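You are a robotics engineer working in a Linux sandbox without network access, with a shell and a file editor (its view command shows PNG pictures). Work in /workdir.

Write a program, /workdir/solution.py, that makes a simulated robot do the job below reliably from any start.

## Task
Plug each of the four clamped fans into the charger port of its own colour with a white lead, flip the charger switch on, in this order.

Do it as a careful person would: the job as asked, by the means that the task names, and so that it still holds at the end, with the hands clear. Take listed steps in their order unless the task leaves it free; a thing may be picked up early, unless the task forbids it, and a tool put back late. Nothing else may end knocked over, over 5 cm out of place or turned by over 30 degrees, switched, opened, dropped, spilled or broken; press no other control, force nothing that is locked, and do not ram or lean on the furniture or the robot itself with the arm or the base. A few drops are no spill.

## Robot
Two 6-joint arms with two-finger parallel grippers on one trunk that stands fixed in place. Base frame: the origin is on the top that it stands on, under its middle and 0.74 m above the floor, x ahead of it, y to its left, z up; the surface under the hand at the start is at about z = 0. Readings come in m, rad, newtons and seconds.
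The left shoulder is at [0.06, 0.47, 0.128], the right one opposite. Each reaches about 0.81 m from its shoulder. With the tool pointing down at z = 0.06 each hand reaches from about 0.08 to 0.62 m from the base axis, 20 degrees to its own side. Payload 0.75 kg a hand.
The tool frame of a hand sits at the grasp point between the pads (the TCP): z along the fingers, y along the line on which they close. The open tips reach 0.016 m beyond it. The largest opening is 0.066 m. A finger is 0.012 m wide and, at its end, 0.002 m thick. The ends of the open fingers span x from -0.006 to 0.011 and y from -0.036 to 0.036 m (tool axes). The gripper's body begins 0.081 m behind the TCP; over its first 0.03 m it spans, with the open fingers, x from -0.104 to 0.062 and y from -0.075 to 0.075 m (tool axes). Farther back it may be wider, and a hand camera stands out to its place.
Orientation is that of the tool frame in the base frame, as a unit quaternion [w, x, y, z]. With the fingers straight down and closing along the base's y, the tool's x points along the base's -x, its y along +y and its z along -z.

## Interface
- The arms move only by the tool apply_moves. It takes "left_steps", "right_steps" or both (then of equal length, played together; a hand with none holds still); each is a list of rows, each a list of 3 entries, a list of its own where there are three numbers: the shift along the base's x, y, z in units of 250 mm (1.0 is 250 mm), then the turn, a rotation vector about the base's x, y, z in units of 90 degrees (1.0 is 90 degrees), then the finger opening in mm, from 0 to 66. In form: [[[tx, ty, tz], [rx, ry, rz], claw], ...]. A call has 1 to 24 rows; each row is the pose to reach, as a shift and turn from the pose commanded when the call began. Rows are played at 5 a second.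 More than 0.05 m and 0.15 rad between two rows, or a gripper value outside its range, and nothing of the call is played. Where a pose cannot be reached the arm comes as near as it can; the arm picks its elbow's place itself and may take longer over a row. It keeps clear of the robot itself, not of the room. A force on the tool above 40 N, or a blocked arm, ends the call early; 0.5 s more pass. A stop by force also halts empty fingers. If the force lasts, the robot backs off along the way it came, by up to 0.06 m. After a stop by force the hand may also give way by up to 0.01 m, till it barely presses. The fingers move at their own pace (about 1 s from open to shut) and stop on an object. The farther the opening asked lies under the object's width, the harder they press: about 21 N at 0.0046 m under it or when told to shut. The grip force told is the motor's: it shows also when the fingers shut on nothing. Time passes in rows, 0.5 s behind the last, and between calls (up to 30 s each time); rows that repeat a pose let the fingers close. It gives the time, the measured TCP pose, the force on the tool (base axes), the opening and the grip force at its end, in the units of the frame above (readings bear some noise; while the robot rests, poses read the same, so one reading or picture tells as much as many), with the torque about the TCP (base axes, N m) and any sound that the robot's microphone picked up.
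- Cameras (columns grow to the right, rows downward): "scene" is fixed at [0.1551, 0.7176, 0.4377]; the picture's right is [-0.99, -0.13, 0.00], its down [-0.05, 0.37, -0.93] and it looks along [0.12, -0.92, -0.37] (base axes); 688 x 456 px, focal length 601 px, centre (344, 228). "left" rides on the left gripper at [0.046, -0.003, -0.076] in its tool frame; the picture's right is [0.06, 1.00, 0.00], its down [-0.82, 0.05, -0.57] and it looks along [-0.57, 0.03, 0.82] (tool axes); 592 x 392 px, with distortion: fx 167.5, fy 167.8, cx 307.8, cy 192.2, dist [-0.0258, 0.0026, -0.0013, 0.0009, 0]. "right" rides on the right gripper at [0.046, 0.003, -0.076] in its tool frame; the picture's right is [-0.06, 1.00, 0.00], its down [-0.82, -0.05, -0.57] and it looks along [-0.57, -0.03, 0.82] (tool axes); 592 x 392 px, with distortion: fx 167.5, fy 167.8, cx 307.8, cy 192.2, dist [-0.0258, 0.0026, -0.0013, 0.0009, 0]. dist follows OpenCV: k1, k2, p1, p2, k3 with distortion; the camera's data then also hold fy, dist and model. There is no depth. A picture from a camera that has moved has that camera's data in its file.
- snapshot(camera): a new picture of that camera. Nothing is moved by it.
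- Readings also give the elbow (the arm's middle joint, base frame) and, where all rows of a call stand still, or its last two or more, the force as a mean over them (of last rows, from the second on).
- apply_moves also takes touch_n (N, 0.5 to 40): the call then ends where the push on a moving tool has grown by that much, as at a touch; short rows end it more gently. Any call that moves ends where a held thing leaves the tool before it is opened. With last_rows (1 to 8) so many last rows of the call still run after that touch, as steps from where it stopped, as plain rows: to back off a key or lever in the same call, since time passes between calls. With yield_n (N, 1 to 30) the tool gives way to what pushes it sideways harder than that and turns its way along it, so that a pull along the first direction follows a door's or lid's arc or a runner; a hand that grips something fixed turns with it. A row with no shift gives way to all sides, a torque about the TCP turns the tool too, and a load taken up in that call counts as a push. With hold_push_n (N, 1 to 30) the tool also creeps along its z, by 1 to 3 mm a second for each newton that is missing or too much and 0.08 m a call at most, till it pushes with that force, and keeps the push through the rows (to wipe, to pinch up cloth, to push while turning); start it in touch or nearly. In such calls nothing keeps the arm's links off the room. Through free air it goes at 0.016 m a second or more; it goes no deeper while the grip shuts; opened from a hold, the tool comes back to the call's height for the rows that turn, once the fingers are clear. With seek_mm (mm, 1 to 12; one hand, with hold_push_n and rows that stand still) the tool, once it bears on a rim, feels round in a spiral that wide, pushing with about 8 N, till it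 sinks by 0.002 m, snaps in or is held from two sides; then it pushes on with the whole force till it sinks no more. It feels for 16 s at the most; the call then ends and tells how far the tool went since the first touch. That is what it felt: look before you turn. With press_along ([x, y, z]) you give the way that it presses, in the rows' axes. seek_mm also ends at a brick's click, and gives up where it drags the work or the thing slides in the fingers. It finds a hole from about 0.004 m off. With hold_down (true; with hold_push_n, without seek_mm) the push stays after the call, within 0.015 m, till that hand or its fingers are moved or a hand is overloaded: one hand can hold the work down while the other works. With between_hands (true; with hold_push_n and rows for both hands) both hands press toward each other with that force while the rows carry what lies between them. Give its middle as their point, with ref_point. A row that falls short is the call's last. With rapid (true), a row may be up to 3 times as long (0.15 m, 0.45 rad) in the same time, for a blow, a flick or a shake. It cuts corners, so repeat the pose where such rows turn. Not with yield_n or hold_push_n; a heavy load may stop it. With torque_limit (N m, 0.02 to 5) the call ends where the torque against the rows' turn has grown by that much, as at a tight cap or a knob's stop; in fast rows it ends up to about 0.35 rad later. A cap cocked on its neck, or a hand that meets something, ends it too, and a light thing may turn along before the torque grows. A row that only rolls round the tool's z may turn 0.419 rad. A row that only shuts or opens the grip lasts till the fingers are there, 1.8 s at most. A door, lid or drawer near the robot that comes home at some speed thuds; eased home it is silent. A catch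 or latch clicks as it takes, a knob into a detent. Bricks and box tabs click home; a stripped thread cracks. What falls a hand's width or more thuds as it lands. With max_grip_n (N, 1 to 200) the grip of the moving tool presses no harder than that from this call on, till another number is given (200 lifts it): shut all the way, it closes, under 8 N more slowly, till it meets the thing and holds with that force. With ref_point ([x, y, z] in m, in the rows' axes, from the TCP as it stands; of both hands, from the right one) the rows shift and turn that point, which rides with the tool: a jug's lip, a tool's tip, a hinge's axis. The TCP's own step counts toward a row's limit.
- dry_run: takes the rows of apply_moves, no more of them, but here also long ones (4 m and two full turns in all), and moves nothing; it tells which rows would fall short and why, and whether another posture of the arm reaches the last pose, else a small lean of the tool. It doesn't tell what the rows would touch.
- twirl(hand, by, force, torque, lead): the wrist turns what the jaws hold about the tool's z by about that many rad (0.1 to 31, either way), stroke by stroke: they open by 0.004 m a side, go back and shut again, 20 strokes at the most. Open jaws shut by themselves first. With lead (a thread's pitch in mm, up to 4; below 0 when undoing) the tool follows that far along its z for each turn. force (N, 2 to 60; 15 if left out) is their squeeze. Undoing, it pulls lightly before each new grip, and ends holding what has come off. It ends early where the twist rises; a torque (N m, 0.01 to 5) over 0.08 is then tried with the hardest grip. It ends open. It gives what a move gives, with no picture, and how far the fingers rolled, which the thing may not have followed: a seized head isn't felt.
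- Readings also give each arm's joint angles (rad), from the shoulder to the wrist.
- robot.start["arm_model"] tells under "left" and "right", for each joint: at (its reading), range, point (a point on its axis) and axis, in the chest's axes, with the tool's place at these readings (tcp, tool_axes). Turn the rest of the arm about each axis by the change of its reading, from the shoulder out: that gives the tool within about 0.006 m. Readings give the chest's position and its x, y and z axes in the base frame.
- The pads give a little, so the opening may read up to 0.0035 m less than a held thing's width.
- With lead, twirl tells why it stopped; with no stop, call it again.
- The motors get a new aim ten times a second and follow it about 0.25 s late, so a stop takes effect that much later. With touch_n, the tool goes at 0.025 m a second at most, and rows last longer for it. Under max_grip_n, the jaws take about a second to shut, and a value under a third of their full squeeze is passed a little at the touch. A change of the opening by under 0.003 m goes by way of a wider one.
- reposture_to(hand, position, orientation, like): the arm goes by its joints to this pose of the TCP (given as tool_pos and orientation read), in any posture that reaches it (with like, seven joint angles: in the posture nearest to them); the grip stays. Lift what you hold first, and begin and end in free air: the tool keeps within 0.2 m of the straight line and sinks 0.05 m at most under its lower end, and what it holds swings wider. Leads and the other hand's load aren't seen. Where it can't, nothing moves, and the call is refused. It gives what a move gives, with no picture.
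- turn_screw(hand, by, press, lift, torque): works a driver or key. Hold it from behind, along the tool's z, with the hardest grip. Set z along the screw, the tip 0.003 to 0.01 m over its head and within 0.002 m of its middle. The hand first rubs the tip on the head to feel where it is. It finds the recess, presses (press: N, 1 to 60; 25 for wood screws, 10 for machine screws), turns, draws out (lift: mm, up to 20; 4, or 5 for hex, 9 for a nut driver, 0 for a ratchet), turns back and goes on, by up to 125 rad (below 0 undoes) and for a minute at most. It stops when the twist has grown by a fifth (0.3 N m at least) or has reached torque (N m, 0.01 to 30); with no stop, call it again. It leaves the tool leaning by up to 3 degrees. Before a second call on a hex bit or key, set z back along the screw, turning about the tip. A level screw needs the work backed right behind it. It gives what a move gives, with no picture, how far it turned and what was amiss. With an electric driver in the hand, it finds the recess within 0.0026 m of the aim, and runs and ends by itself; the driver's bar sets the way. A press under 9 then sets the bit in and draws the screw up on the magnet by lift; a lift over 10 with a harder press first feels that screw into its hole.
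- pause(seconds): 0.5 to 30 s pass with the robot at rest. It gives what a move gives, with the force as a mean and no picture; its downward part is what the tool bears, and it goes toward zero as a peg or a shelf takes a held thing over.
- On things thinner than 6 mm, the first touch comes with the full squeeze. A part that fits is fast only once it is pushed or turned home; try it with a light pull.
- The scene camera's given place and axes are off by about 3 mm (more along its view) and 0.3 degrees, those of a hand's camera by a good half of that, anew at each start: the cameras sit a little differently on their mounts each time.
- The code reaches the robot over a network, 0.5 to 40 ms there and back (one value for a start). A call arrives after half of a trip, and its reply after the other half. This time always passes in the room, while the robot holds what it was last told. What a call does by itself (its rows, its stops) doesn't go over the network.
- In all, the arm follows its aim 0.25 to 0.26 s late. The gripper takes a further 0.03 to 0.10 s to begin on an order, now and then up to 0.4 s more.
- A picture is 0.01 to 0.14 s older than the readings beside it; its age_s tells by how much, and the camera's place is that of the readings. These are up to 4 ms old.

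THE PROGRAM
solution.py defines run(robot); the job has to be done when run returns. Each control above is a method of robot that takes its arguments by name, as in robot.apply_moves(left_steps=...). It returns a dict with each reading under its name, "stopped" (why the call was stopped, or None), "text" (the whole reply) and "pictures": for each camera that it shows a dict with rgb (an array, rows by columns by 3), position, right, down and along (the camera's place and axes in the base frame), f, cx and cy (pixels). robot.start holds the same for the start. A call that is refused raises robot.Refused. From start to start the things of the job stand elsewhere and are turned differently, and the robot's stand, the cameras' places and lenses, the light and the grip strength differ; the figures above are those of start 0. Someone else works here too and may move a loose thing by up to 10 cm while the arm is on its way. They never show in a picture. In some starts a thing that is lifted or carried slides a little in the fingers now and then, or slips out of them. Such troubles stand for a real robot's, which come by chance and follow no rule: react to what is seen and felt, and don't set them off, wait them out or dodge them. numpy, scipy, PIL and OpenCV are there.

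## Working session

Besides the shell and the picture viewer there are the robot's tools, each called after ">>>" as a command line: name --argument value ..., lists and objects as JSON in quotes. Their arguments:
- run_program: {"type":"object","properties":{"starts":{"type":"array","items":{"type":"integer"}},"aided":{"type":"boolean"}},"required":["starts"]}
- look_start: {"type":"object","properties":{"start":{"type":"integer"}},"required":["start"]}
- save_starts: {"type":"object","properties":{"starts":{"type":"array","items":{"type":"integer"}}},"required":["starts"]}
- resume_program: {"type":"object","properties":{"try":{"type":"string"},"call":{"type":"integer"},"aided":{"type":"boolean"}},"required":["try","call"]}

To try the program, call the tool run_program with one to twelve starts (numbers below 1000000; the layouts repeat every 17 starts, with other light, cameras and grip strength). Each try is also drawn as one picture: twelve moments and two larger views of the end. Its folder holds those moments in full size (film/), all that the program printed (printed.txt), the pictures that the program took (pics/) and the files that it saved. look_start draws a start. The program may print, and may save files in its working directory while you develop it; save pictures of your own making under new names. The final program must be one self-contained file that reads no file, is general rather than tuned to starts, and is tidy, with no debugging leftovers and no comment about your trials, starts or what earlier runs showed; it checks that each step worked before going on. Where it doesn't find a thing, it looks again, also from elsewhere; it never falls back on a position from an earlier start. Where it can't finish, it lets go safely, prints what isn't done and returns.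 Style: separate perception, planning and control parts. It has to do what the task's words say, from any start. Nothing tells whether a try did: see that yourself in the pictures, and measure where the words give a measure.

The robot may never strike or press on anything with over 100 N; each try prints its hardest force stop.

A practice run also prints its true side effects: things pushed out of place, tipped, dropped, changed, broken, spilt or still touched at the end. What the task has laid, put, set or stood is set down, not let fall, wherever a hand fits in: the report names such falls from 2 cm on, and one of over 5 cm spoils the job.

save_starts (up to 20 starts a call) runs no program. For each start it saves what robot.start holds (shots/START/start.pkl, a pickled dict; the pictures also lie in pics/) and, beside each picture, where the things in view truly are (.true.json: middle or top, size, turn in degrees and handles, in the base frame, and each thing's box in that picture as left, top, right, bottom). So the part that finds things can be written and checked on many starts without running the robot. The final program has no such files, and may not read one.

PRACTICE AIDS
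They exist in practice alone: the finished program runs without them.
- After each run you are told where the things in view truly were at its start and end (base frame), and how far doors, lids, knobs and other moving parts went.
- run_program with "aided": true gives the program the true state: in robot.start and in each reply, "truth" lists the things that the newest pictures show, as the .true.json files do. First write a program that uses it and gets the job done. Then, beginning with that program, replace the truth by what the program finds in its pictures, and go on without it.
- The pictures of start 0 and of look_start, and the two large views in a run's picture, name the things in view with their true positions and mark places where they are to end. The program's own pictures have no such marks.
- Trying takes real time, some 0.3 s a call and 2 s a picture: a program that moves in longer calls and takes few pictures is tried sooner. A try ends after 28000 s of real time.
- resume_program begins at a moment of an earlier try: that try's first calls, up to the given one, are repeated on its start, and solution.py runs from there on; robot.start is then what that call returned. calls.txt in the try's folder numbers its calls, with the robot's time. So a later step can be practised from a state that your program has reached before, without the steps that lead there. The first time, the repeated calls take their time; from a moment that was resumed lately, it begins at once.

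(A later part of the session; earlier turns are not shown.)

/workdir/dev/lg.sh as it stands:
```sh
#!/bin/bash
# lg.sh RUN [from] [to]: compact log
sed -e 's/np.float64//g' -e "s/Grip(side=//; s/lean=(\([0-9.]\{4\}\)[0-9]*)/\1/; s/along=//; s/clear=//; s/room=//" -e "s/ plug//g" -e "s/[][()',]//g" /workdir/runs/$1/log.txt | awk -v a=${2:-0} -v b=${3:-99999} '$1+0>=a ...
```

>>> run_program --starts '[23,28,36,26,21,32,30,39,24,18]'

```text
start 23: the program ran to its end; ended at 751 s after 488 calls; force stops 0; side effects: none; picture: runs/016_start23/film.png
truly, at the start (base frame, m): charging lead middle [0.242, 0.215, 0.002]; wide plug middle [0.315, 0.134, 0.005], turned -114.0 degrees; narrow plug middle [0.35, 0.217, 0.005], turned -114.0 degrees; charging lead middle [0.287, -0.115, 0.002]; wide plug middle [0.389, -0.152, 0.005], turned -86.0 degrees; narrow plug middle [0.381, -0.063, 0.005], turned -86.0 degrees; charging lead middle [0.297, -0.158, 0.003]; wide plug middle [0.392, -0.104, 0.005], turned -85.0 degrees; narrow plug middle [0.399, -0.194, 0.005], turned -85.0 degrees; charging lead middle [0.329, -0.406, 0.002]; wide plug middle [0.381, -0.31, 0.005], turned -53.0 degrees; narrow plug middle [0.434, -0.383, 0.005], turned -53.0 degrees; charger switch middle [0.503, -0.143, 0.064], turned to -0.0 degrees (shut 0.0, open 24.0); blue key middle [0.353, 0.35, 0.006], turned -90.0 degrees; control board middle [0.263, 0.345, 0.032], turned -90.0 degrees; corner cap middle [0.41, 0.385, 0.006], turned -90.0 degrees
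truly, at the end (base frame, m): charging lead middle [0.356, 0.059, 0.029]; wide plug middle [0.436, -0.058, 0.033], turned -90.0 degrees; narrow plug middle [0.435, 0.175, 0.05], turned -90.0 degrees; charging lead middle [0.347, -0.009, 0.02]; wide plug middle [0.436, -0.1, 0.033], turned -90.0 degrees; narrow plug middle [0.435, 0.08, 0.049], turned -89.0 degrees; charging lead middle [0.354, -0.129, 0.022]; wide plug middle [0.436, -0.017, 0.033], turned -88.0 degrees; narrow plug middle [0.435, -0.24, 0.049], turned -90.0 degrees; charging lead middle [0.348, -0.239, 0.023]; wide plug middle [0.436, -0.143, 0.033], turned -90.0 degrees; narrow plug middle [0.435, -0.335, 0.049], turned -90.0 degrees; charger switch middle [0.504, -0.143, 0.064], turned to 24.0 degrees (shut 0.0, open 24.0); control board middle [0.263, 0.345, 0.032], turned -90.0 degrees; orange cell middle [0.263, 0.435, 0.014], turned -90.0 degrees; orange cell middle [0.263, 0.48, 0.014], turned -90.0 degrees
truly, parts that move: charger switch turns from 0 (shut) to 24 (open) degrees: -0 at the start, -0 to 24 on the way, 24 at the end
All four fans are connected and the charger is on.
calls 488 real s 970 cpu 139

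start 28: the program ran to its end; ended at 724 s after 452 calls; force stops 0; side effects: none; picture: runs/016_start28/film.png
truly, at the start (base frame, m): charging lead middle [0.335, 0.247, 0.002]; wide plug middle [0.415, 0.173, 0.005], turned -108.0 degrees; narrow plug middle [0.442, 0.259, 0.005], turned -108.0 degrees; charging lead middle [0.232, -0.01, 0.002]; wide plug middle [0.335, -0.044, 0.005], turned -84.0 degrees; narrow plug middle [0.325, 0.045, 0.005], turned -84.0 degrees; charging lead middle [0.271, -0.221, 0.002]; wide plug middle [0.343, -0.14, 0.005], turned -66.0 degrees; narrow plug middle [0.378, -0.222, 0.005], turned -66.0 degrees; charging lead middle [0.341, -0.425, 0.002]; wide plug middle [0.409, -0.341, 0.005], turned -63.0 degrees; narrow plug middle [0.448, -0.422, 0.005], turned -64.0 degrees; charger switch middle [0.503, -0.143, 0.064], turned to -0.0 degrees (shut 0.0, open 24.0); control board middle [0.263, 0.345, 0.032], turned -90.0 degrees; blue key middle [0.353, 0.35, 0.006], turned -90.0 degrees; corner cap middle [0.41, 0.385, 0.006], turned -90.0 degrees
truly, at the end (base frame, m): charging lead middle [0.355, 0.059, 0.028]; wide plug middle [0.436, -0.058, 0.033], turned -91.0 degrees; narrow plug middle [0.435, 0.175, 0.049], turned -90.0 degrees; charging lead middle [0.347, -0.008, 0.02]; wide plug middle [0.436, -0.101, 0.032], turned -90.0 degrees; narrow plug middle [0.435, 0.08, 0.049], turned -90.0 degrees; charging lead middle [0.355, -0.129, 0.021]; wide plug middle [0.436, -0.017, 0.033], turned -89.0 degrees; narrow plug middle [0.435, -0.24, 0.049], turned -90.0 degrees; charging lead middle [0.349, -0.24, 0.021]; wide plug middle [0.436, -0.143, 0.033], turned -90.0 degrees; narrow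 plug middle [0.435, -0.335, 0.049], turned -90.0 degrees; charger switch middle [0.504, -0.143, 0.064], turned to 24.0 degrees (shut 0.0, open 24.0); control board middle [0.263, 0.345, 0.032], turned -90.0 degrees; orange cell middle [0.263, 0.435, 0.014], turned -90.0 degrees; orange cell middle [0.263, 0.48, 0.014], turned -90.0 degrees
truly, parts that move: charger switch turns from 0 (shut) to 24 (open) degrees: -0 at the start, -0 to 24 on the way, 24 at the end; way bar (green end pushed in: it drives in; red: o slides from -5 (shut) to 5 (open) mm: 5 at the start, 5 to 5 on the way, 5 at the end; electric cross screwdriver shaft turns from 0 (shut) to 360 (open) degrees: 0 at the start, 0 to 0 on the way, 0 at the end
All four fans are connected and the charger is on.
calls 452 real s 934 cpu 165

start 36: the program ran to its end; ended at 863 s after 533 calls; force stops 0; side effects: none; picture: runs/016_start36/film.png
truly, at the start (base frame, m): charging lead middle [0.329, 0.256, 0.002]; wide plug middle [0.397, 0.172, 0.005], turned -117.0 degrees; narrow plug middle [0.437, 0.253, 0.005], turned -117.0 degrees; charging lead middle [0.238, -0.066, 0.002]; wide plug middle [0.308, -0.148, 0.005], turned -116.0 degrees; narrow plug middle [0.346, -0.066, 0.005], turned -117.0 degrees; charging lead middle [0.296, -0.109, 0.003]; wide plug middle [0.405, -0.121, 0.005], turned -121.0 degrees; narrow plug middle [0.356, -0.197, 0.005], turned -120.0 degrees; charging lead middle [0.33, -0.398, 0.002]; wide plug middle [0.388, -0.306, 0.005], turned -57.0 degrees; narrow plug middle [0.436, -0.383, 0.005], turned -57.0 degrees; charger switch middle [0.503, -0.143, 0.064], turned to -0.0 degrees (shut 0.0, open 24.0); blue key middle [0.353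, 0.35, 0.006], turned -90.0 degrees; control board middle [0.263, 0.345, 0.032], turned -90.0 degrees; corner cap middle [0.41, 0.385, 0.006], turned -90.0 degrees
truly, at the end (base frame, m): charging lead middle [0.357, 0.06, 0.025]; wide plug middle [0.436, -0.058, 0.033], turned -90.0 degrees; narrow plug middle [0.435, 0.175, 0.049], turned -90.0 degrees; charging lead middle [0.37, -0.002, 0.019]; wide plug middle [0.436, -0.1, 0.033], turned -90.0 degrees; narrow plug middle [0.434, 0.08, 0.049], turned -89.0 degrees; charging lead middle [0.367, -0.118, 0.02]; wide plug middle [0.436, -0.017, 0.033], turned -89.0 degrees; narrow plug middle [0.435, -0.239, 0.049], turned -90.0 degrees; charging lead middle [0.348, -0.238, 0.022]; wide plug middle [0.436, -0.142, 0.033], turned -90.0 degrees; narrow plug middle [0.434, -0.335, 0.049], turned -90.0 degrees; charger switch middle [0.504, -0.143, 0.064], turned to 24.0 degrees (shut 0.0, open 24.0); control board middle [0.263, 0.345, 0.032], turned -90.0 degrees; orange cell middle [0.263, 0.435, 0.014], turned -90.0 degrees; orange cell middle [0.263, 0.48, 0.014], turned -90.0 degrees
truly, parts that move: charger switch turns from 0 (shut) to 24 (open) degrees: -0 at the start, -0 to 24 on the way, 24 at the end; way bar (green end pushed in: it drives in; red: o slides from -5 (shut) to 5 (open) mm: 5 at the start, 5 to 5 on the way, 5 at the end
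All four fans are connected and the charger is on.
calls 533 real s 1113 cpu 204

start 26: the program ran to its end; ended at 821 s after 511 calls; force stops 0; side effects: none; picture: runs/016_start26/film.png
truly, at the start (base frame, m): charging lead middle [0.224, 0.079, 0.003]; wide plug middle [0.319, 0.025, 0.005], turned -95.0 degrees; narrow plug middle [0.325, 0.115, 0.005], turned -95.0 degrees; charging lead middle [0.293, 0.039, 0.002]; wide plug middle [0.381, -0.025, 0.005], turned -101.0 degrees; narrow plug middle [0.397, 0.064, 0.005], turned -101.0 degrees; charging lead middle [0.267, -0.206, 0.003]; wide plug middle [0.349, -0.139, 0.005], turned -79.0 degrees; narrow plug middle [0.377, -0.227, 0.005], turned -77.0 degrees; charging lead middle [0.253, -0.222, 0.002]; wide plug middle [0.352, -0.18, 0.005], turned -86.0 degrees; narrow plug middle [0.35, -0.269, 0.005], turned -91.0 degrees; charger switch middle [0.503, -0.143, 0.064], turned to -0.0 degrees (shut 0.0, open 24.0); blue key middle [0.353, 0.35, 0.006], turned -90.0 degrees; control board middle [0.263, 0.345, 0.032], turned -90.0 degrees; corner cap middle [0.41, 0.385, 0.006], turned -90.0 degrees
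truly, at the end (base frame, m): charging lead middle [0.356, 0.059, 0.028]; wide plug middle [0.436, -0.058, 0.033], turned -90.0 degrees; narrow plug middle [0.435, 0.175, 0.049], turned -90.0 degrees; charging lead middle [0.347, -0.009, 0.02]; wide plug middle [0.436, -0.101, 0.033], turned -90.0 degrees; narrow plug middle [0.435, 0.08, 0.049], turned -90.0 degrees; charging lead middle [0.354, -0.13, 0.024]; wide plug middle [0.436, -0.017, 0.033], turned -89.0 degrees; narrow plug middle [0.435, -0.24, 0.049], turned -90.0 degrees; charging lead middle [0.349, -0.238, 0.021]; wide plug middle [0.436, -0.143, 0.033], turned -90.0 degrees; narrow plug middle [0.435, -0.335, 0.049], turned -90.0 degrees; charger switch middle [0.504, -0.143, 0.064], turned to 24.0 degrees (shut 0.0, open 24.0); control board middle [0.263, 0.345, 0.032], turned -90.0 degrees; orange cell middle [0.263, 0.435, 0.014], turned -90.0 degrees; orange cell middle [0.263, 0.48, 0.014], turned -90.0 degrees
truly, parts that move: charger switch turns from 0 (shut) to 24 (open) degrees: -0 at the start, -0 to 24 on the way, 24 at the end; way bar (green end pushed in: it drives in; red: o slides from -5 (shut) to 5 (open) mm: 5 at the start, 5 to 5 on the way, 5 at the end
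Trying again: the fingers don't come down to the table
All four fans are connected and the charger is on.
calls 511 real s 1056 cpu 193

start 21: the program ran to its end; ended at 766 s after 497 calls; force stops 0; side effects: none; picture: runs/016_start21/film.png
truly, at the start (base frame, m): charging lead middle [0.22, 0.088, 0.002]; wide plug middle [0.323, 0.058, 0.005], turned -83.0 degrees; narrow plug middle [0.312, 0.148, 0.005], turned -84.0 degrees; charging lead middle [0.277, 0.077, 0.003]; wide plug middle [0.346, -0.007, 0.005], turned -113.0 degrees; narrow plug middle [0.385, 0.076, 0.005], turned -119.0 degrees; charging lead middle [0.285, -0.083, 0.002]; wide plug middle [0.392, -0.062, 0.005], turned -103.0 degrees; narrow plug middle [0.37, -0.149, 0.005], turned -103.0 degrees; charging lead middle [0.258, -0.309, 0.002]; wide plug middle [0.324, -0.222, 0.005], turned -61.0 degrees; narrow plug middle [0.366, -0.302, 0.005], turned -61.0 degrees; charger switch middle [0.503, -0.093, 0.064], turned to -0.0 degrees (shut 0.0, open 24.0); blue key middle [0.353, 0.4, 0.006], turned -90.0 degrees; control board middle [0.263, 0.395, 0.032], turned -90.0 degrees; corner cap middle [0.41, 0.435, 0.006], turned -90.0 degrees
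truly, at the end (base frame, m): charging lead middle [0.358, 0.102, 0.028]; wide plug middle [0.436, -0.009, 0.034], turned -91.0 degrees; narrow plug middle [0.435, 0.224, 0.049], turned -89.0 degrees; charging lead middle [0.347, 0.042, 0.021]; wide plug middle [0.436, -0.051, 0.033], turned -90.0 degrees; narrow plug middle [0.435, 0.13, 0.049], turned -89.0 degrees; charging lead middle [0.355, -0.08, 0.02]; wide plug middle [0.436, 0.033, 0.033], turned -89.0 degrees; narrow plug middle [0.435, -0.19, 0.049], turned -91.0 degrees; charging lead middle [0.348, -0.189, 0.023]; wide plug middle [0.436, -0.093, 0.033], turned -90.0 degrees; narrow plug middle [0.435, -0.285, 0.049], turned -90.0 degrees; charger switch middle [0.504, -0.093, 0.064], turned to 24.0 degrees (shut 0.0, open 24.0); control board middle [0.263, 0.395, 0.032], turned -90.0 degrees; orange cell middle [0.263, 0.485, 0.014], turned -90.0 degrees; blue key middle [0.353, 0.4, 0.006], turned -90.0 degrees
truly, parts that move: charger switch turns from 0 (shut) to 24 (open) degrees: -0 at the start, -0 to 24 on the way, 24 at the end
All four fans are connected and the charger is on.
calls 497 real s 962 cpu 131

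start 32: the program ran to its end; ended at 3605 s after 1746 calls; force stops 0; side effects: none; picture: runs/016_start32/film.png
truly, at the start (base frame, m): charging lead middle [0.242, 0.02, 0.002]; wide plug middle [0.348, -0.004, 0.005], turned -78.0 degrees; narrow plug middle [0.328, 0.084, 0.005], turned -78.0 degrees; charging lead middle [0.211, -0.083, 0.003]; wide plug middle [0.296, -0.149, 0.005], turned -104.0 degrees; narrow plug middle [0.316, -0.062, 0.005], turned -103.0 degrees; charging lead middle [0.289, -0.131, 0.002]; wide plug middle [0.395, -0.111, 0.005], turned -103.0 degrees; narrow plug middle [0.373, -0.198, 0.005], turned -103.0 degrees; charging lead middle [0.307, -0.319, 0.002]; wide plug middle [0.392, -0.251, 0.005], turned -76.0 degrees; narrow plug middle [0.413, -0.339, 0.005], turned -76.0 degrees; charger switch middle [0.503, -0.143, 0.064], turned to -0.0 degrees (shut 0.0, open 24.0); blue key middle [0.353, 0.35, 0.006], turned -90.0 degrees; control board middle [0.263, 0.345, 0.032], turned -90.0 degrees; corner cap middle [0.41, 0.385, 0.006], turned -90.0 degrees
truly, at the end (base frame, m): charging lead middle [0.358, 0.056, 0.023]; wide plug middle [0.436, -0.058, 0.033], turned -90.0 degrees; narrow plug middle [0.434, 0.175, 0.05], turned -89.0 degrees; charging lead middle [0.283, 0.0, 0.022]; wide plug middle [0.249, -0.137, 0.005], turned -154.0 degrees; narrow plug middle [0.433, 0.075, 0.049], turned -72.0 degrees; charging lead middle [0.238, -0.015, 0.012]; wide plug middle [0.258, -0.007, 0.011], turned -123.0 degrees; narrow plug middle [0.248, -0.11, 0.01], turned -53.0 degrees; charging lead middle [0.319, -0.353, 0.015]; wide plug middle [0.375, -0.302, 0.005], turned -84.0 degrees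; narrow plug middle [0.435, -0.335, 0.049], turned -90.0 degrees; charger switch middle [0.503, -0.143, 0.064], turned to -0.0 degrees (shut 0.0, open 24.0); control board middle [0.263, 0.345, 0.032], turned -90.0 degrees; orange cell middle [0.263, 0.435, 0.014], turned -90.0 degrees; orange cell middle [0.263, 0.48, 0.014], turned -90.0 degrees
truly, parts that move: charger switch turns from 0 (shut) to 24 (open) degrees: -0 at the start, -0 to -0 on the way, -0 at the end; way bar (green end pushed in: it drives in; red: o slides from -5 (shut) to 5 (open) mm: 5 at the start, 5 to 5 on the way, 5 at the end
Trying again: the narrow plug has not stayed in the blue socket
Trying again: the fingers shut to 2.4 mm, which is not the wide plug alone
Trying again: the cable is no longer where it was seen
The narrow plug is not in the yellow socket.
The narrow plug is not in the pink socket.
Trying again: the fingers shut to 14.4 mm, which is not the narrow plug alone
Trying again: the fingers shut to 14.2 mm, which is not the narrow plug alone
Trying again: the fingers shut to 14.5 mm, which is not the narrow plug alone
Trying again: the right arm can't reach [ 0.38 -0.09  0.07]
Trying again: the fingers shut to 0.0 mm, which is not the cable alone
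Trying again: the fingers shut to 0.0 mm, which is not the cable alone
Trying again: the cable is no longer where it was seen
The narrow plug is not in the purple socket.
Trying again: the cable is no longer where it was seen
Trying again: the cable is no longer where it was seen
The narrow plug is not in the purple socket.
Trying again: the cable is no longer where it was seen
The wide plug is not in the yellow socket.
The narrow plug is not in the yellow socket.
Trying again: the narrow plug can't be taken where it lies now
Stopped: too many attempts have failed
Not done: the pink fan is not connected; the yellow fan is not connected; the blue fan is not connected; the charger is not switched on.
calls 1746 real s 4258 cpu 1575

start 30: the program ran to its end; ended at 610 s after 392 calls; force stops 0; side effects: none; picture: runs/016_start30/film.png
truly, at the start (base frame, m): charging lead middle [0.219, 0.068, 0.002]; wide plug middle [0.323, 0.035, 0.005], turned -83.0 degrees; narrow plug middle [0.311, 0.125, 0.005], turned -83.0 degrees; charging lead middle [0.308, -0.096, 0.002]; wide plug middle [0.398, -0.156, 0.005], turned -99.0 degrees; narrow plug middle [0.412, -0.067, 0.005], turned -99.0 degrees; charging lead middle [0.29, -0.221, 0.002]; wide plug middle [0.398, -0.208, 0.005], turned -108.0 degrees; narrow plug middle [0.37, -0.293, 0.005], turned -108.0 degrees; charging lead middle [0.264, -0.476, 0.002]; wide plug middle [0.348, -0.407, 0.005], turned -75.0 degrees; narrow plug middle [0.37, -0.494, 0.005], turned -75.0 degrees; charger switch middle [0.503, -0.243, 0.064], turned to -0.0 degrees (shut 0.0, open 24.0); cross screwdriver middle [0.493, 0.426, 0.101], turned -90.0 degrees; electric cross screwdriver middle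 [0.492, 0.343, 0.159], turned -90.0 degrees; way bar (green end pushed in: it drives in; red: o middle [0.487, 0.343, 0.108], slid to 0.005 (shut -0.005, open 0.005)
truly, at the end (base frame, m): charging lead middle [0.356, -0.041, 0.028]; wide plug middle [0.436, -0.158, 0.033], turned -90.0 degrees; narrow plug middle [0.435, 0.075, 0.049], turned -89.0 degrees; charging lead middle [0.347, -0.11, 0.021]; wide plug middle [0.436, -0.2, 0.033], turned -90.0 degrees; narrow plug middle [0.435, -0.02, 0.049], turned -88.0 degrees; charging lead middle [0.355, -0.229, 0.021]; wide plug middle [0.436, -0.117, 0.033], turned -90.0 degrees; narrow plug middle [0.435, -0.34, 0.049], turned -91.0 degrees; charging lead middle [0.349, -0.339, 0.023]; wide plug middle [0.436, -0.243, 0.033], turned -90.0 degrees; narrow plug middle [0.435, -0.435, 0.049], turned -90.0 degrees; charger switch middle [0.504, -0.243, 0.064], turned to 24.0 degrees (shut 0.0, open 24.0); orange cell middle [0.263, 0.38, 0.014], turned -90.0 degrees; orange cell middle [0.263, 0.335, 0.014], turned -90.0 degrees; control board middle [0.263, 0.245, 0.032], turned -90.0 degrees
truly, parts that move: charger switch turns from 0 (shut) to 24 (open) degrees: -0 at the start, -0 to 24 on the way, 24 at the end; way bar (green end pushed in: it drives in; red: o slides from -5 (shut) to 5 (open) mm: 5 at the start, 5 to 5 on the way, 5 at the end
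All four fans are connected and the charger is on.
calls 392 real s 768 cpu 108

start 39: the program ran to its end; ended at 768 s after 487 calls; force stops 0; side effects: none; picture: runs/016_start39/film.png
truly, at the start (base frame, m): charging lead middle [0.32, 0.131, 0.006]; wide plug middle [0.424, 0.092, 0.005], turned -82.0 degrees; narrow plug middle [0.411, 0.181, 0.005], turned -82.0 degrees; charging lead middle [0.264, 0.053, 0.002]; wide plug middle [0.36, 0.001, 0.005], turned -94.0 degrees; narrow plug middle [0.365, 0.091, 0.005], turned -94.0 degrees; charging lead middle [0.279, -0.113, 0.002]; wide plug middle [0.388, -0.107, 0.005], turned -112.0 degrees; narrow plug middle [0.353, -0.191, 0.005], turned -112.0 degrees; charging lead middle [0.314, -0.399, 0.002]; wide plug middle [0.365, -0.304, 0.005], turned -53.0 degrees; narrow plug middle [0.419, -0.376, 0.005], turned -53.0 degrees; charger switch middle [0.503, -0.143, 0.064], turned to -0.0 degrees (shut 0.0, open 24.0); control board middle [0.263, 0.345, 0.032], turned -90.0 degrees; blue key middle [0.353, 0.35, 0.006], turned -90.0 degrees; corner cap middle [0.41, 0.385, 0.006], turned -90.0 degrees
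truly, at the end (base frame, m): charging lead middle [0.356, 0.062, 0.031]; wide plug middle [0.436, -0.058, 0.033], turned -90.0 degrees; narrow plug middle [0.435, 0.175, 0.049], turned -90.0 degrees; charging lead middle [0.347, -0.006, 0.021]; wide plug middle [0.436, -0.1, 0.033], turned -90.0 degrees; narrow plug middle [0.435, 0.08, 0.049], turned -90.0 degrees; charging lead middle [0.355, -0.13, 0.02]; wide plug middle [0.436, -0.017, 0.033], turned -89.0 degrees; narrow plug middle [0.435, -0.239, 0.049], turned -91.0 degrees; charging lead middle [0.348, -0.239, 0.023]; wide plug middle [0.436, -0.143, 0.033], turned -89.0 degrees; narrow plug middle [0.435, -0.335, 0.049], turned -90.0 degrees; charger switch middle [0.504, -0.143, 0.064], turned to 24.0 degrees (shut 0.0, open 24.0); electric cross screwdriver middle [0.492, 0.443, 0.159], turned -90.0 degrees; blue key middle [0.353, 0.35, 0.006], turned -90.0 degrees; orange key middle [0.353, 0.4, 0.006], turned -90.0 degrees
truly, parts that move: charger switch turns from 0 (shut) to 24 (open) degrees: -0 at the start, -0 to 24 on the way, 24 at the end; way bar (green end pushed in: it drives in; red: o slides from -5 (shut) to 5 (open) mm: 5 at the start, 5 to 5 on the way, 5 at the end; electric cross screwdriver shaft turns from 0 (shut) to 360 (open) degrees: 0 at the start, 0 to 0 on the way, 0 at the end
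All four fans are connected and the charger is on.
calls 487 real s 999 cpu 163

start 24: the program ran to its end; ended at 729 s after 470 calls; force stops 0; side effects: none; picture: runs/016_start24/film.png
truly, at the start (base frame, m): charging lead middle [0.232, 0.195, 0.002]; wide plug middle [0.34, 0.206, 0.005], turned -60.0 degrees; narrow plug middle [0.294, 0.283, 0.005], turned -60.0 degrees; charging lead middle [0.255, 0.053, 0.002]; wide plug middle [0.363, 0.039, 0.005], turned -73.0 degrees; narrow plug middle [0.336, 0.125, 0.005], turned -73.0 degrees; charging lead middle [0.227, -0.109, 0.002]; wide plug middle [0.325, -0.062, 0.005], turned -89.0 degrees; narrow plug middle [0.326, -0.152, 0.005], turned -89.0 degrees; charging lead middle [0.236, -0.291, 0.002]; wide plug middle [0.302, -0.204, 0.005], turned -61.0 degrees; narrow plug middle [0.344, -0.283, 0.005], turned -61.0 degrees; charger switch middle [0.453, -0.093, 0.064], turned to -0.0 degrees (shut 0.0, open 24.0); blue key middle [0.303, 0.4, 0.006], turned -90.0 degrees; control board middle [0.213, 0.395, 0.032], turned -90.0 degrees; corner cap middle [0.36, 0.435, 0.006], turned -90.0 degrees
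truly, at the end (base frame, m): charging lead middle [0.306, 0.108, 0.029]; wide plug middle [0.386, -0.009, 0.033], turned -91.0 degrees; narrow plug middle [0.385, 0.225, 0.05], turned -90.0 degrees; charging lead middle [0.297, 0.041, 0.02]; wide plug middle [0.386, -0.051, 0.033], turned -90.0 degrees; narrow plug middle [0.385, 0.13, 0.049], turned -90.0 degrees; charging lead middle [0.305, -0.08, 0.022]; wide plug middle [0.386, 0.033, 0.033], turned -89.0 degrees; narrow plug middle [0.385, -0.19, 0.049], turned -90.0 degrees; charging lead middle [0.298, -0.189, 0.024]; wide plug middle [0.386, -0.093, 0.033], turned -90.0 degrees; narrow plug middle [0.385, -0.285, 0.049], turned -90.0 degrees; charger switch middle [0.454, -0.093, 0.064], turned to 24.0 degrees (shut 0.0, open 24.0); control board middle [0.213, 0.395, 0.032], turned -90.0 degrees; electric cross screwdriver middle [0.442, 0.493, 0.159], turned -90.0 degrees; orange cell middle [0.213, 0.485, 0.014], turned -90.0 degrees
truly, parts that move: charger switch turns from 0 (shut) to 24 (open) degrees: -0 at the start, -0 to 24 on the way, 24 at the end; way bar (green end pushed in: it drives in; red: o slides from -5 (shut) to 5 (open) mm: 5 at the start, 5 to 5 on the way, 5 at the end
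All four fans are connected and the charger is on.
calls 470 real s 947 cpu 152

start 18: the program ran to its end; ended at 790 s after 485 calls; force stops 0; side effects: none; picture: runs/016_start18/film.png
truly, at the start (base frame, m): charging lead middle [0.249, 0.049, 0.003]; wide plug middle [0.311, -0.04, 0.006], turned -121.0 degrees; narrow plug middle [0.357, 0.038, 0.005], turned -121.0 degrees; charging lead middle [0.268, -0.061, 0.002]; wide plug middle [0.361, -0.118, 0.005], turned -99.0 degrees; narrow plug middle [0.371, -0.029, 0.005], turned -97.0 degrees; charging lead middle [0.292, -0.167, 0.002]; wide plug middle [0.4, -0.178, 0.005], turned -120.0 degrees; narrow plug middle [0.353, -0.255, 0.005], turned -121.0 degrees; charging lead middle [0.239, -0.368, 0.002]; wide plug middle [0.325, -0.301, 0.005], turned -77.0 degrees; narrow plug middle [0.344, -0.389, 0.005], turned -77.0 degrees; charger switch middle [0.503, -0.193, 0.064], turned to -0.0 degrees (shut 0.0, open 24.0); control board middle [0.263, 0.295, 0.032], turned -90.0 degrees; blue key middle [0.353, 0.3, 0.006], turned -90.0 degrees; corner cap middle [0.41, 0.335, 0.006], turned -90.0 degrees
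truly, at the end (base frame, m): charging lead middle [0.357, 0.009, 0.022]; wide plug middle [0.436, -0.109, 0.033], turned -90.0 degrees; narrow plug middle [0.435, 0.124, 0.049], turned -89.0 degrees; charging lead middle [0.355, -0.043, 0.017]; wide plug middle [0.435, -0.149, 0.032], turned -97.0 degrees; narrow plug middle [0.435, 0.03, 0.049], turned -90.0 degrees; charging lead middle [0.355, -0.179, 0.021]; wide plug middle [0.436, -0.067, 0.033], turned -90.0 degrees; narrow plug middle [0.435, -0.29, 0.049], turned -90.0 degrees; charging lead middle [0.348, -0.289, 0.022]; wide plug middle [0.436, -0.193, 0.033], turned -90.0 degrees; narrow plug middle [0.435, -0.385, 0.049], turned -90.0 degrees; charger switch middle [0.504, -0.193, 0.064], turned to 24.0 degrees (shut 0.0, open 24.0); orange cell middle [0.263, 0.385, 0.014], turned -90.0 degrees; control board middle [0.263, 0.295, 0.032], turned -90.0 degrees; orange cell middle [0.263, 0.43, 0.014], turned -90.0 degrees
truly, parts that move: charger switch turns from 0 (shut) to 24 (open) degrees: -0 at the start, -0 to 24 on the way, 24 at the end; way bar (green end pushed in: it drives in; red: o slides from -5 (shut) to 5 (open) mm: 5 at the start, 5 to 5 on the way, 5 at the end
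Trying again: the narrow plug is no longer where it was seen
All four fans are connected and the charger is on.
calls 485 real s 1053 cpu 205
```

```bash
cd /workdir; export OMP_NUM_THREADS=1 OPENBLAS_NUM_THREADS=1
W=170 dev/lg.sh 016_start32 0 420 | grep -e STEP -e PRINT -e seat -e order -e SNAP
```

```text
27 order blue purple yellow pink 6.0
27 STEP pink narrow narrow 0.374 -0.198 0.004 right 0.20 -3 1.3 4.5 0.248 -0.22 0.004
57 order blue purple yellow pink 3.0
57 STEP blue narrow narrow 0.414 -0.338 0.004 right 0.20 -3 1.3 4.5 None
77 push -2.3/0.4 | 1.1/2.8 | 3.0/7.1 SNAP | 3.2/10.3
84 seat blue narrow 0.89 -3.7 0.3 0.2 -0.9 19.9 -0.4
87 seat blue narrow 0.94 -3.8 0.2 0.1 -1.8 11.4 -7.2
89 seat blue narrow 0.93 -3.8 0.1 0. -3.4 3. 1.3
91 seat blue narrow 0.91 -3.8 0.4 -0. 5.2 9.7 -7.1
91 PRINT Trying again: the narrow has not stayed in the blue socket
105 order purple blue yellow pink 3.0
118 order purple blue yellow pink 3.0
131 order purple blue yellow pink 3.0
131 STEP purple narrow narrow 0.328 0.084 0.004 left 0.20 -3 1.3 4.5 None
152 push 0.8/-0.8 | 1.4/8.4 | 1.7/9.8 | 4.1/11.2 | 7.2/11.3 SNAP | 7.5/21.3
161 seat purple narrow 0.97 -0.8 -0.1 -0.1 3.7 12.2 -5.5
175 order purple blue yellow pink -4.9
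188 order purple blue yellow pink -4.9
201 order purple blue yellow pink -4.9
201 STEP purple wide wide 0.352 0.002 0.005 right 0.20 -3 1.3 4.5 None
220 push 0.4/0.3 | 1.7/1.8 | 3.4/8.3 | 5.6/8.8 | 6.9/8.2 SNAP | 8.3/14.9
229 seat purple wide 0.85 -0. 0.6 0.4 -2.6 20.4 4.3
238 order yellow blue pink 3.1
251 order yellow blue pink 3.1
264 order yellow blue pink 3.1
264 STEP pink wide wide 0.395 -0.111 0.005 right 0.20 -3 1.3 4.5 0.268 -0.18 0.005
289 order yellow blue pink 0.2
302 order yellow blue pink 0.1
315 order yellow blue pink 0.1
315 STEP yellow narrow narrow 0.315 -0.061 0.004 left 0.34 -3 1.3 4.5 None
336 push 1.1/9.3 | 2.0/7.5 | 3.4/15.4 | 3.8/18.5 | 7.5/21.0 SNAP
344 seat yellow narrow 0.94 -0.2 -0.4 0.1 6. 15.2 5.9
354 order yellow blue pink -7.7
367 order yellow blue pink -7.8
380 order yellow blue pink -7.8
380 STEP yellow wide wide 0.297 -0.153 0.005 right 0.20 -3 1.3 4.5 None
400 push 0.9/2.5 | 2.3/2.4 | 4.3/2.9 | 5.0/9.2 | 8.8/9.5 SNAP | 8.9/15.5
409 seat yellow wide 0.8 0. 0.7 0.3 -6.7 23.7 6.3
418 order pink blue 3.0
```

```bash
cd /workdir; ls; wc -l src/*; ls runs | tail -15; cat dev/lg.sh
```

```text
bak
dev
exp
pics
runs
shots
solution.py
src
start0
tables
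view
   164 src/00_head.py
   211 src/10_shapes.py
   200 src/20_picture.py
   180 src/30_map.py
   104 src/35_rig.py
   251 src/40_table.py
    88 src/60_eyes.py
   390 src/65_plan.py
   216 src/70_arm.py
   334 src/80_job.py
  2138 total
015_start19
015_start22
015_start25
015_start6
015_start9
016_start18
016_start21
016_start23
016_start24
016_start26
016_start28
016_start30
016_start32
016_start36
016_start39
#!/bin/bash
# lg.sh RUN [from] [to]: compact log
sed -e 's/np.float64//g' -e "s/Grip(side=//; s/lean=(\([0-9.]\{4\}\)[0-9]*)/\1/; s/along=//; s/clear=//; s/room=//" -e "s/ plug//g" -e "s/[][()',]//g" /workdir/runs/$1/log.txt | awk -v a=${2:-0} -v b=${3:-99999} '$1+0>=a && $1+0<=b' | awk '{ if ($2=="push") {printf "%s", (p? " |":$1" push") " "$4"/"$5 ($6=="True"?" SNAP":""); p=1} else { if(p) print ""; p=0; print } } END{print ""}' | tr -s ' ' | cut -c1-${W:-230}
```

```bash
cd /workdir; cat src/80_job.py
```

```text
# ======================================================================================
# Control: the job
# ======================================================================================

def note(*words):
    pass


class Job:
    ROUNDS = 30
    # Where the plug's tip is aimed in one attempt after another: mm beside and over the middle.
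    AIMS = ((0, 0), (0, 0), (0, 2), (0, -2), (1.8, 0), (-1.8, 0), (0, 3.5), (0, -3.5))

    def __init__(self, robot):
        start = robot.start
        chest = pose(nearest_rotation(np.array(start["chest axes"]).T), start["chest position"])
        self.calibration = Calibration({side: Kinematics(start["arm_model"][side], chest) for side in SIDES})
        self.eyes = Eyes(robot, self.calibration)
        self.arms = {side: Arm(robot, side, self.calibration) for side in SIDES}
        self.leads = [Lead({}, {}, {}) for _ in COLOURS]
        self.planner = Planner(self.calibration, self.leads)
        self.resting = set()
        self.switched_on = False

    # ---- moving about

    def travel(self, arm, hand, opening):
        arm.rise()
        for stop in self.planner.free_way(arm.hand, hand):
            arm.travel(stop, opening=opening)
        return arm

    def rest(self, side):
        if side not in self.resting:
            self.travel(self.arms[side], self.planner.rest[side], 66.0)
            self.resting.add(side)

    def go(self, side, hand, opening=66.0):
        """Bring one hand to a pose in free air, with the other one out of the way."""
        self.rest(SIDES[1 - SIDES.index(side)])
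        self.resting.discard(side)
        return self.travel(self.arms[side], hand, opening)

    # ---- looking

    def find_rig(self):
        """Find the charger and the fans, and calibrate each arm on them."""
        calibration = self.calibration
        for side in SIDES[::-1]:
            for hand in self.planner.first_views(side):
                pictures = [self.eyes.search(self.go(side, hand))]
                if pictures[0].agreed:
                    break
            else:
                raise Trouble(f"the {side} camera doesn't find the charger")
            pictures += [self.eyes.search(self.go(*view)) for view in self.planner.rig_views((0.2, 0.0), (side,))]
            self.eyes.measure_mount(side, pictures)
        for view in self.planner.rig_views((0.28, 0.14, 0.38), SIDES):
            if len(calibration.confirmed) < len(calibration.THINGS):
                self.eyes.search(self.go(*view))
        missing = [name for name in calibration.THINGS if name not in calibration.confirmed]
        if missing:
            raise Trouble(f"these were not found: {', '.join(missing)}")
        calibration.anchor()

    def take_views(self, views):
        active = [side for side in SIDES if side not in self.resting]
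        views = sorted(views, key=lambda view: (view[0] not in active, view[0]))
        return [self.eyes.look(self.go(*view)) for view in views]

    def survey(self):
        """Look at the table, from more places while a plug is missing or none is easy to take.

        Give the next step, if there is one, and the table's map.
        """
        places = [lead.places.get(kind) for lead in self.leads for kind in lead.loose()]
        nearby = None if any(place is None for place in places) else places
        pictures, step = [], None
        for around, aside in ((nearby, 0.0), (None, 0.09), (None, -0.09)):
            pictures += self.take_views(self.planner.table_views(around, aside))
            table = self.eyes.read_table(pictures, self.leads)
            note("survey", [(lead.colour, [k.name for k in lead.seated], {k.name[0]: (p.at[:2].round(3).tolist(), round(np.degrees(heading_of(p.pose))), round(float(p.quality), 2)) for k, p in lead.plugs.items()}) for lead in self.leads])
            complete = all(len(lead.plugs) == len(lead.loose()) for lead in self.leads)
            step = self.planner.next_step(table)
            if complete and step and (aside or self.planner.is_easy(step, table)):
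                break
        return step, table

    def check_seats(self):
        """Look at all of the sockets; a plug that isn't home counts as loose again."""
        pictures = self.take_views(self.planner.rig_views((0.2, 0.0), SIDES))
        for arm in self.arms.values():
            arm.heard_pop = False
        for lead in self.leads:
            for kind in tuple(lead.seated):
                if not self.eyes.shows_seated(pictures, lead.colour, kind) and not self.look_at_seat(lead.colour, kind):
                    print(f"The {kind.name} is not in the {lead.colour} socket.")
                    del lead.seated[kind]

    def look_at_seat(self, colour, kind):
        """Whether a close look, from one side or another, shows the plug home in its socket."""
        return any(self.eyes.shows_seated([self.eyes.look(self.go(*view))], colour, kind)
                   for view in self.planner.close_views(self.calibration.seat(colour, kind)))

    # ---- handling a plug

    def find_again(self, arm, plug, slack, turns=(0.0,)):
        """A new picture of a lying plug, and the plug as it shows there."""
        picture = self.eyes.look(arm)
        fit = best_fit(fit_lying_plug(picture, plug.kind, plug.pose @ on_table(0, 0, turn), slack) for turn in turns)
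        note(" fit", round(fit.share, 2), (untwist(inverse(plug.pose) @ fit.pose) * 1000).round(1))
        if fit.share < 0.42:
            raise Trouble(f"the {plug.kind.name} is no longer where it was seen")
        return picture, Plug(plug.kind, fit.pose, fit.share)

    def pick_up(self, plug, grip, goals, table):
        """Take a plug from the table, with a grip that can bring it to the goals."""
        kind = plug.kind
        hover = shift(z=HOVER) @ level(plug.pose, kind) @ hold_of(kind, grip)
        arm = self.go(grip.side, self.planner.clear_above(hover, 66.0))
        picture, plug = self.find_again(arm, plug, 5 * MM, (0.0,) if kind is CABLE else (0.0, np.pi))
        grips = self.planner.grips(plug, [*table.pictures, picture], goals, (grip.side,))
        if not grips:
            raise Trouble(f"the {kind.name} can't be taken where it lies now")
        grip = grips[0][1]
        note(" grip", round(grips[0][0], 2), grip)
        hand = level(plug.pose, kind) @ hold_of(kind, grip)
        arm.set_fingers(2 * (kind.half_width + grip.room))
        arm.move(shift(z=0.9 * HOVER) @ hand, shift(z=18 * MM) @ hand, step=0.012)
        _, plug = self.find_again(arm, plug, 3 * MM)
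        self.lower(arm, level(plug.pose, kind) @ hold_of(kind, grip), 0.8 if kind is CABLE else 1.3)
        arm.set_fingers(0.0)
        note(" shut", arm.width, arm.force)
        held = between_fingers(inverse(arm.hand) @ plug.pose)
        hold = Hold(arm, kind, held, held, level(plug.pose, kind))
        if not hold.firm():
            raise Trouble(f"the fingers shut to {arm.width / MM:.1f} mm, which is not the {kind.name} alone")
        if kind is not CABLE:
            hold.pose = self.eyes.held_plug(arm, kind, hold.pose)
        return hold

    @staticmethod
    def lower(arm, hand, within):
        """Bring the open fingers down beside a plug, to within so many mm of their height."""
        arm.settle(shift(z=10.5 * MM) @ hand, FINGER_END, 1.5, 3.0)
        arm.nudge(shift(z=4.5 * MM) @ hand, FINGER_END)
        arm.settle(hand, FINGER_END, 1.6, within)
        note(" down", (arm.miss(hand, FINGER_END) * 1000).round(1), arm.force)
        if arm.miss(hand, FINGER_END)[2] < -3.5 * MM:
            raise Trouble("the fingers don't come down to the table")

    def carry_to(self, hold, goal):
        stops = self.planner.way(hold.plug, goal, hold.kind)
        reply = hold.arm.move(*map(hold.hand_for, stops), step=0.018)
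        note(" carried", hold.arm.width, hold.arm.force, reply["stopped"])
        if reply["stopped"] or not hold.firm():
            raise Trouble(f"carrying the {hold.kind.name} ended early: {reply['stopped'] or 'it left the fingers'}")

    def lay_down(self, hold, place):
        hold.pose = hold.first_pose
        self.carry_to(hold, shift(z=0.014) @ place)
        hold.arm.nudge(hold.hand_for(shift(z=6 * MM) @ place), FINGER_END)
        hold.arm.settle(hold.hand_for(shift(z=1 * MM) @ place), FINGER_END, 3.0, 1.5)
        hold.arm.let_go()

    def plug_in(self, hold, colour):
        """Bring the held plug to its socket and push it till it snaps home."""
        arm, kind = hold.arm, hold.kind

        def tip_at(depth, off):
            """The plug's pose with its tip so deep in the socket and so far off its middle (mm)."""
            return self.calibration.socket(colour, kind) @ shift(*np.array([depth, *off]) * MM - plug_tip(kind))

        self.carry_to(hold, tip_at(-30, (0, 0)))
        for off in self.AIMS:
            arm.move(hold.hand_for(tip_at(-18, off)), step=0.006)
            hold.pose = self.eyes.held_plug(arm, kind, hold.pose)
            for depth in (-11, -6):
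                arm.nudge(hold.hand_for(tip_at(depth, off)), hold.tip)
            hold.pose = self.eyes.held_plug(arm, kind, hold.pose)
            arm.nudge(hold.hand_for(tip_at(-3.5, off)), hold.tip)
            arm.settle(hold.hand_for(tip_at(-1.5, off)), hold.tip, 0.9, 0.9)
            note(" aim", off, (carry(inverse(self.calibration.socket(colour, kind)) @ arm.hand, hold.tip) / MM).round(1))
            if self.push(hold, self.calibration.socket(colour, kind)):
                arm.let_go()
                return
            if not hold.firm():
                raise Trouble(f"the {kind.name} left the fingers at its socket")
        raise Trouble(f"the {kind.name} doesn't go into the {colour} socket")

    def push(self, hold, socket):
        """Push the held plug on, step by step, till it snaps home; else draw it back."""
        arm, way = hold.arm, socket[:3, 0]

        def depth():
            return carry(inverse(socket) @ arm.hand, hold.tip)[0] / MM

        hand, first_depth, first_force = arm.hand, depth(), arm.force @ way
        for travel in np.arange(4.0, 32.0, 3.0):
            reply = arm.move(shift(*travel * MM * way) @ hand, step=0.0016, learn=False)
            force, lag = first_force - arm.force @ way, travel - (depth() - first_depth)
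            note("  push", travel, round(depth(), 1), round(force, 1), heard(reply, "snap"))
            if heard(reply, "snap"):
                if force < 18 and not reply["stopped"]:
                    arm.move(shift(*(travel + 3) * MM * way) @ hand, step=0.0016, learn=False)
                    note("  push", travel, round(depth(), 1), round(first_force - arm.force @ way, 1), False)
                return True
            if reply["stopped"] or lag > 7.0 and force > (26 if depth() > 3.2 else 14):
                break
        arm.move(shift(*-(depth() + 26) * MM * way) @ arm.hand, step=0.004)
        return False

    def do(self, step, table):
        """Take a plug to its socket or its place; on trouble it is put back on the table."""
        lead, kind = step.lead, step.kind
        goals = self.planner.way_in(step.colour, kind) if step.place is None else self.planner.way_down(step.place)
        lead.shifts += step.place is not None
        hold = self.pick_up(step.taken, step.grip, goals, table)
        try:
            if step.place is None:
                self.plug_in(hold, step.colour)
            else:
                self.lay_down(hold, step.place)
        except Trouble:
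            lead.places[kind] = hold.plug[:3, 3]
            if hold.firm() and hold.kind is not CABLE:
                self.put_back(lead, hold, table)
            raise
        if step.place is None:
            self.confirm(step, hold.arm)
        else:
            lead.places[kind] = step.place[:3, 3]

    def put_back(self, lead, hold, table):
        place = self.planner.put_back(lead, hold.kind, table, hold.arm.side, hold.first_pose)
        place = hold.origin if place is None else place
        lead.places[hold.kind] = place[:3, 3]
        self.lay_down(hold, place)

    def confirm(self, step, arm):
        """Count a plug as seated if it shows so once the hand has let it go."""
        lead, kind, colour = step.lead, step.kind, step.colour
        plug = Plug(kind, self.calibration.seat(colour, kind))
        lead.places[kind] = plug.at
        if not (self.eyes.shows_seated([self.eyes.look(arm)], colour, kind) or self.look_at_seat(colour, kind)):
            raise Trouble(f"the {kind.name} has not stayed in the {colour} socket")
        lead.colour, lead.seated[kind] = colour, plug
        for each in self.leads:
            each.shifts = 0

    def connect_fans(self):
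        for _ in range(self.ROUNDS):
            if any(arm.heard_pop for arm in self.arms.values()) or not any(lead.loose() for lead in self.leads):
                self.check_seats()
            if not any(lead.loose() for lead in self.leads):
                return
            step, table = self.survey()
            if step is None:
                raise Trouble("no plug lies where it can be taken")
            note("STEP", step.colour, step.kind.name, step.taken.kind.name, step.taken.at.round(3), step.grip, None if step.place is None else step.place[:3, 3].round(3))
            try:
                self.do(step, table)
            except Trouble as trouble:
                print(f"Trying again: {trouble}")
                step.lead.failures += 1
                self.arms[step.grip.side].let_go()
        raise Trouble("too many attempts have failed")

    # ---- the switch

    def see_switch(self, near):
        """The rocker's place and whether it is on, from the first view near a place that shows it."""
        for view in self.planner.close_views(near):
            seen = read_switch(self.eyes.look(self.go(*view)), self.calibration.thing("charger"))
            if seen:
                return seen
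        return None

    def press_switch(self, rocker):
        """Press the rocker's far end with the shut fingertips till it clicks."""
        corner = np.array(FINGER_TIP_REAR) * MM
        side, hand = self.planner.pressing(rocker @ shift(0.6 * ROCKER_HALF[0] * MM, 0, ROCKER_HEIGHT * MM), corner)
        arm = self.go(side, shift(z=0.03) @ hand, opening=0.0)
        self.eyes.look(arm)
        arm.nudge(shift(z=0.013) @ hand, corner)
        arm.settle(shift(z=0.007) @ hand, corner, 1.5, 1.5)
        start, first_force = arm.hand, arm.force[2]
        for travel in np.arange(3.0, 22.0, 2.0):
            reply = arm.move(shift(z=-travel * MM) @ start, step=0.0016, learn=False)
            note("  press", travel, (arm.miss(hand, corner) * -1000).round(1), arm.force, "click" in reply["text"])
            if heard(reply, "click") or reply["stopped"] or arm.force[2] - first_force > 18:
                break
        arm.move(shift(z=0.035) @ arm.hand, step=0.008)

    def switch_on(self):
        charger = self.calibration.thing("charger")
        halves = (charger @ shift(0.05, y, CHARGER_HEIGHT * MM) for y in (-0.045, 0.045))
        seen = next(filter(None, map(self.see_switch, halves)), None)
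        for _ in range(3):
            if seen is None:
                raise Trouble("the charger's switch doesn't show")
            self.press_switch(seen[0])
            seen = self.see_switch(seen[0] @ shift(z=ROCKER_HEIGHT * MM))
            if seen and seen[1]:
                self.switched_on = True
                return
        raise Trouble("the switch doesn't stay on")

    # ---- the end

    def clear_hands(self):
        for side in SIDES:
            if self.arms[side].opening == 0:
                self.arms[side].let_go()
            self.rest(side)

    def left_undone(self):
        connected = {lead.colour for lead in self.leads if not lead.loose()}
        undone = [f"the {colour} fan is not connected" for colour in COLOURS if colour not in connected]
        return undone + ([] if self.switched_on else ["the charger is not switched on"])


def run(robot):
    job = Job(robot)
    for stage in ((job.find_rig, job.connect_fans, job.switch_on), (job.clear_hands,)):
        try:
            for step in stage:
                step()
        except (Trouble, robot.Refused) as trouble:
            print(f"Stopped: {trouble}")
    undone = job.left_undone()
    print(f"Not done: {'; '.join(undone)}." if undone else "All four fans are connected and the charger is on.")
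```

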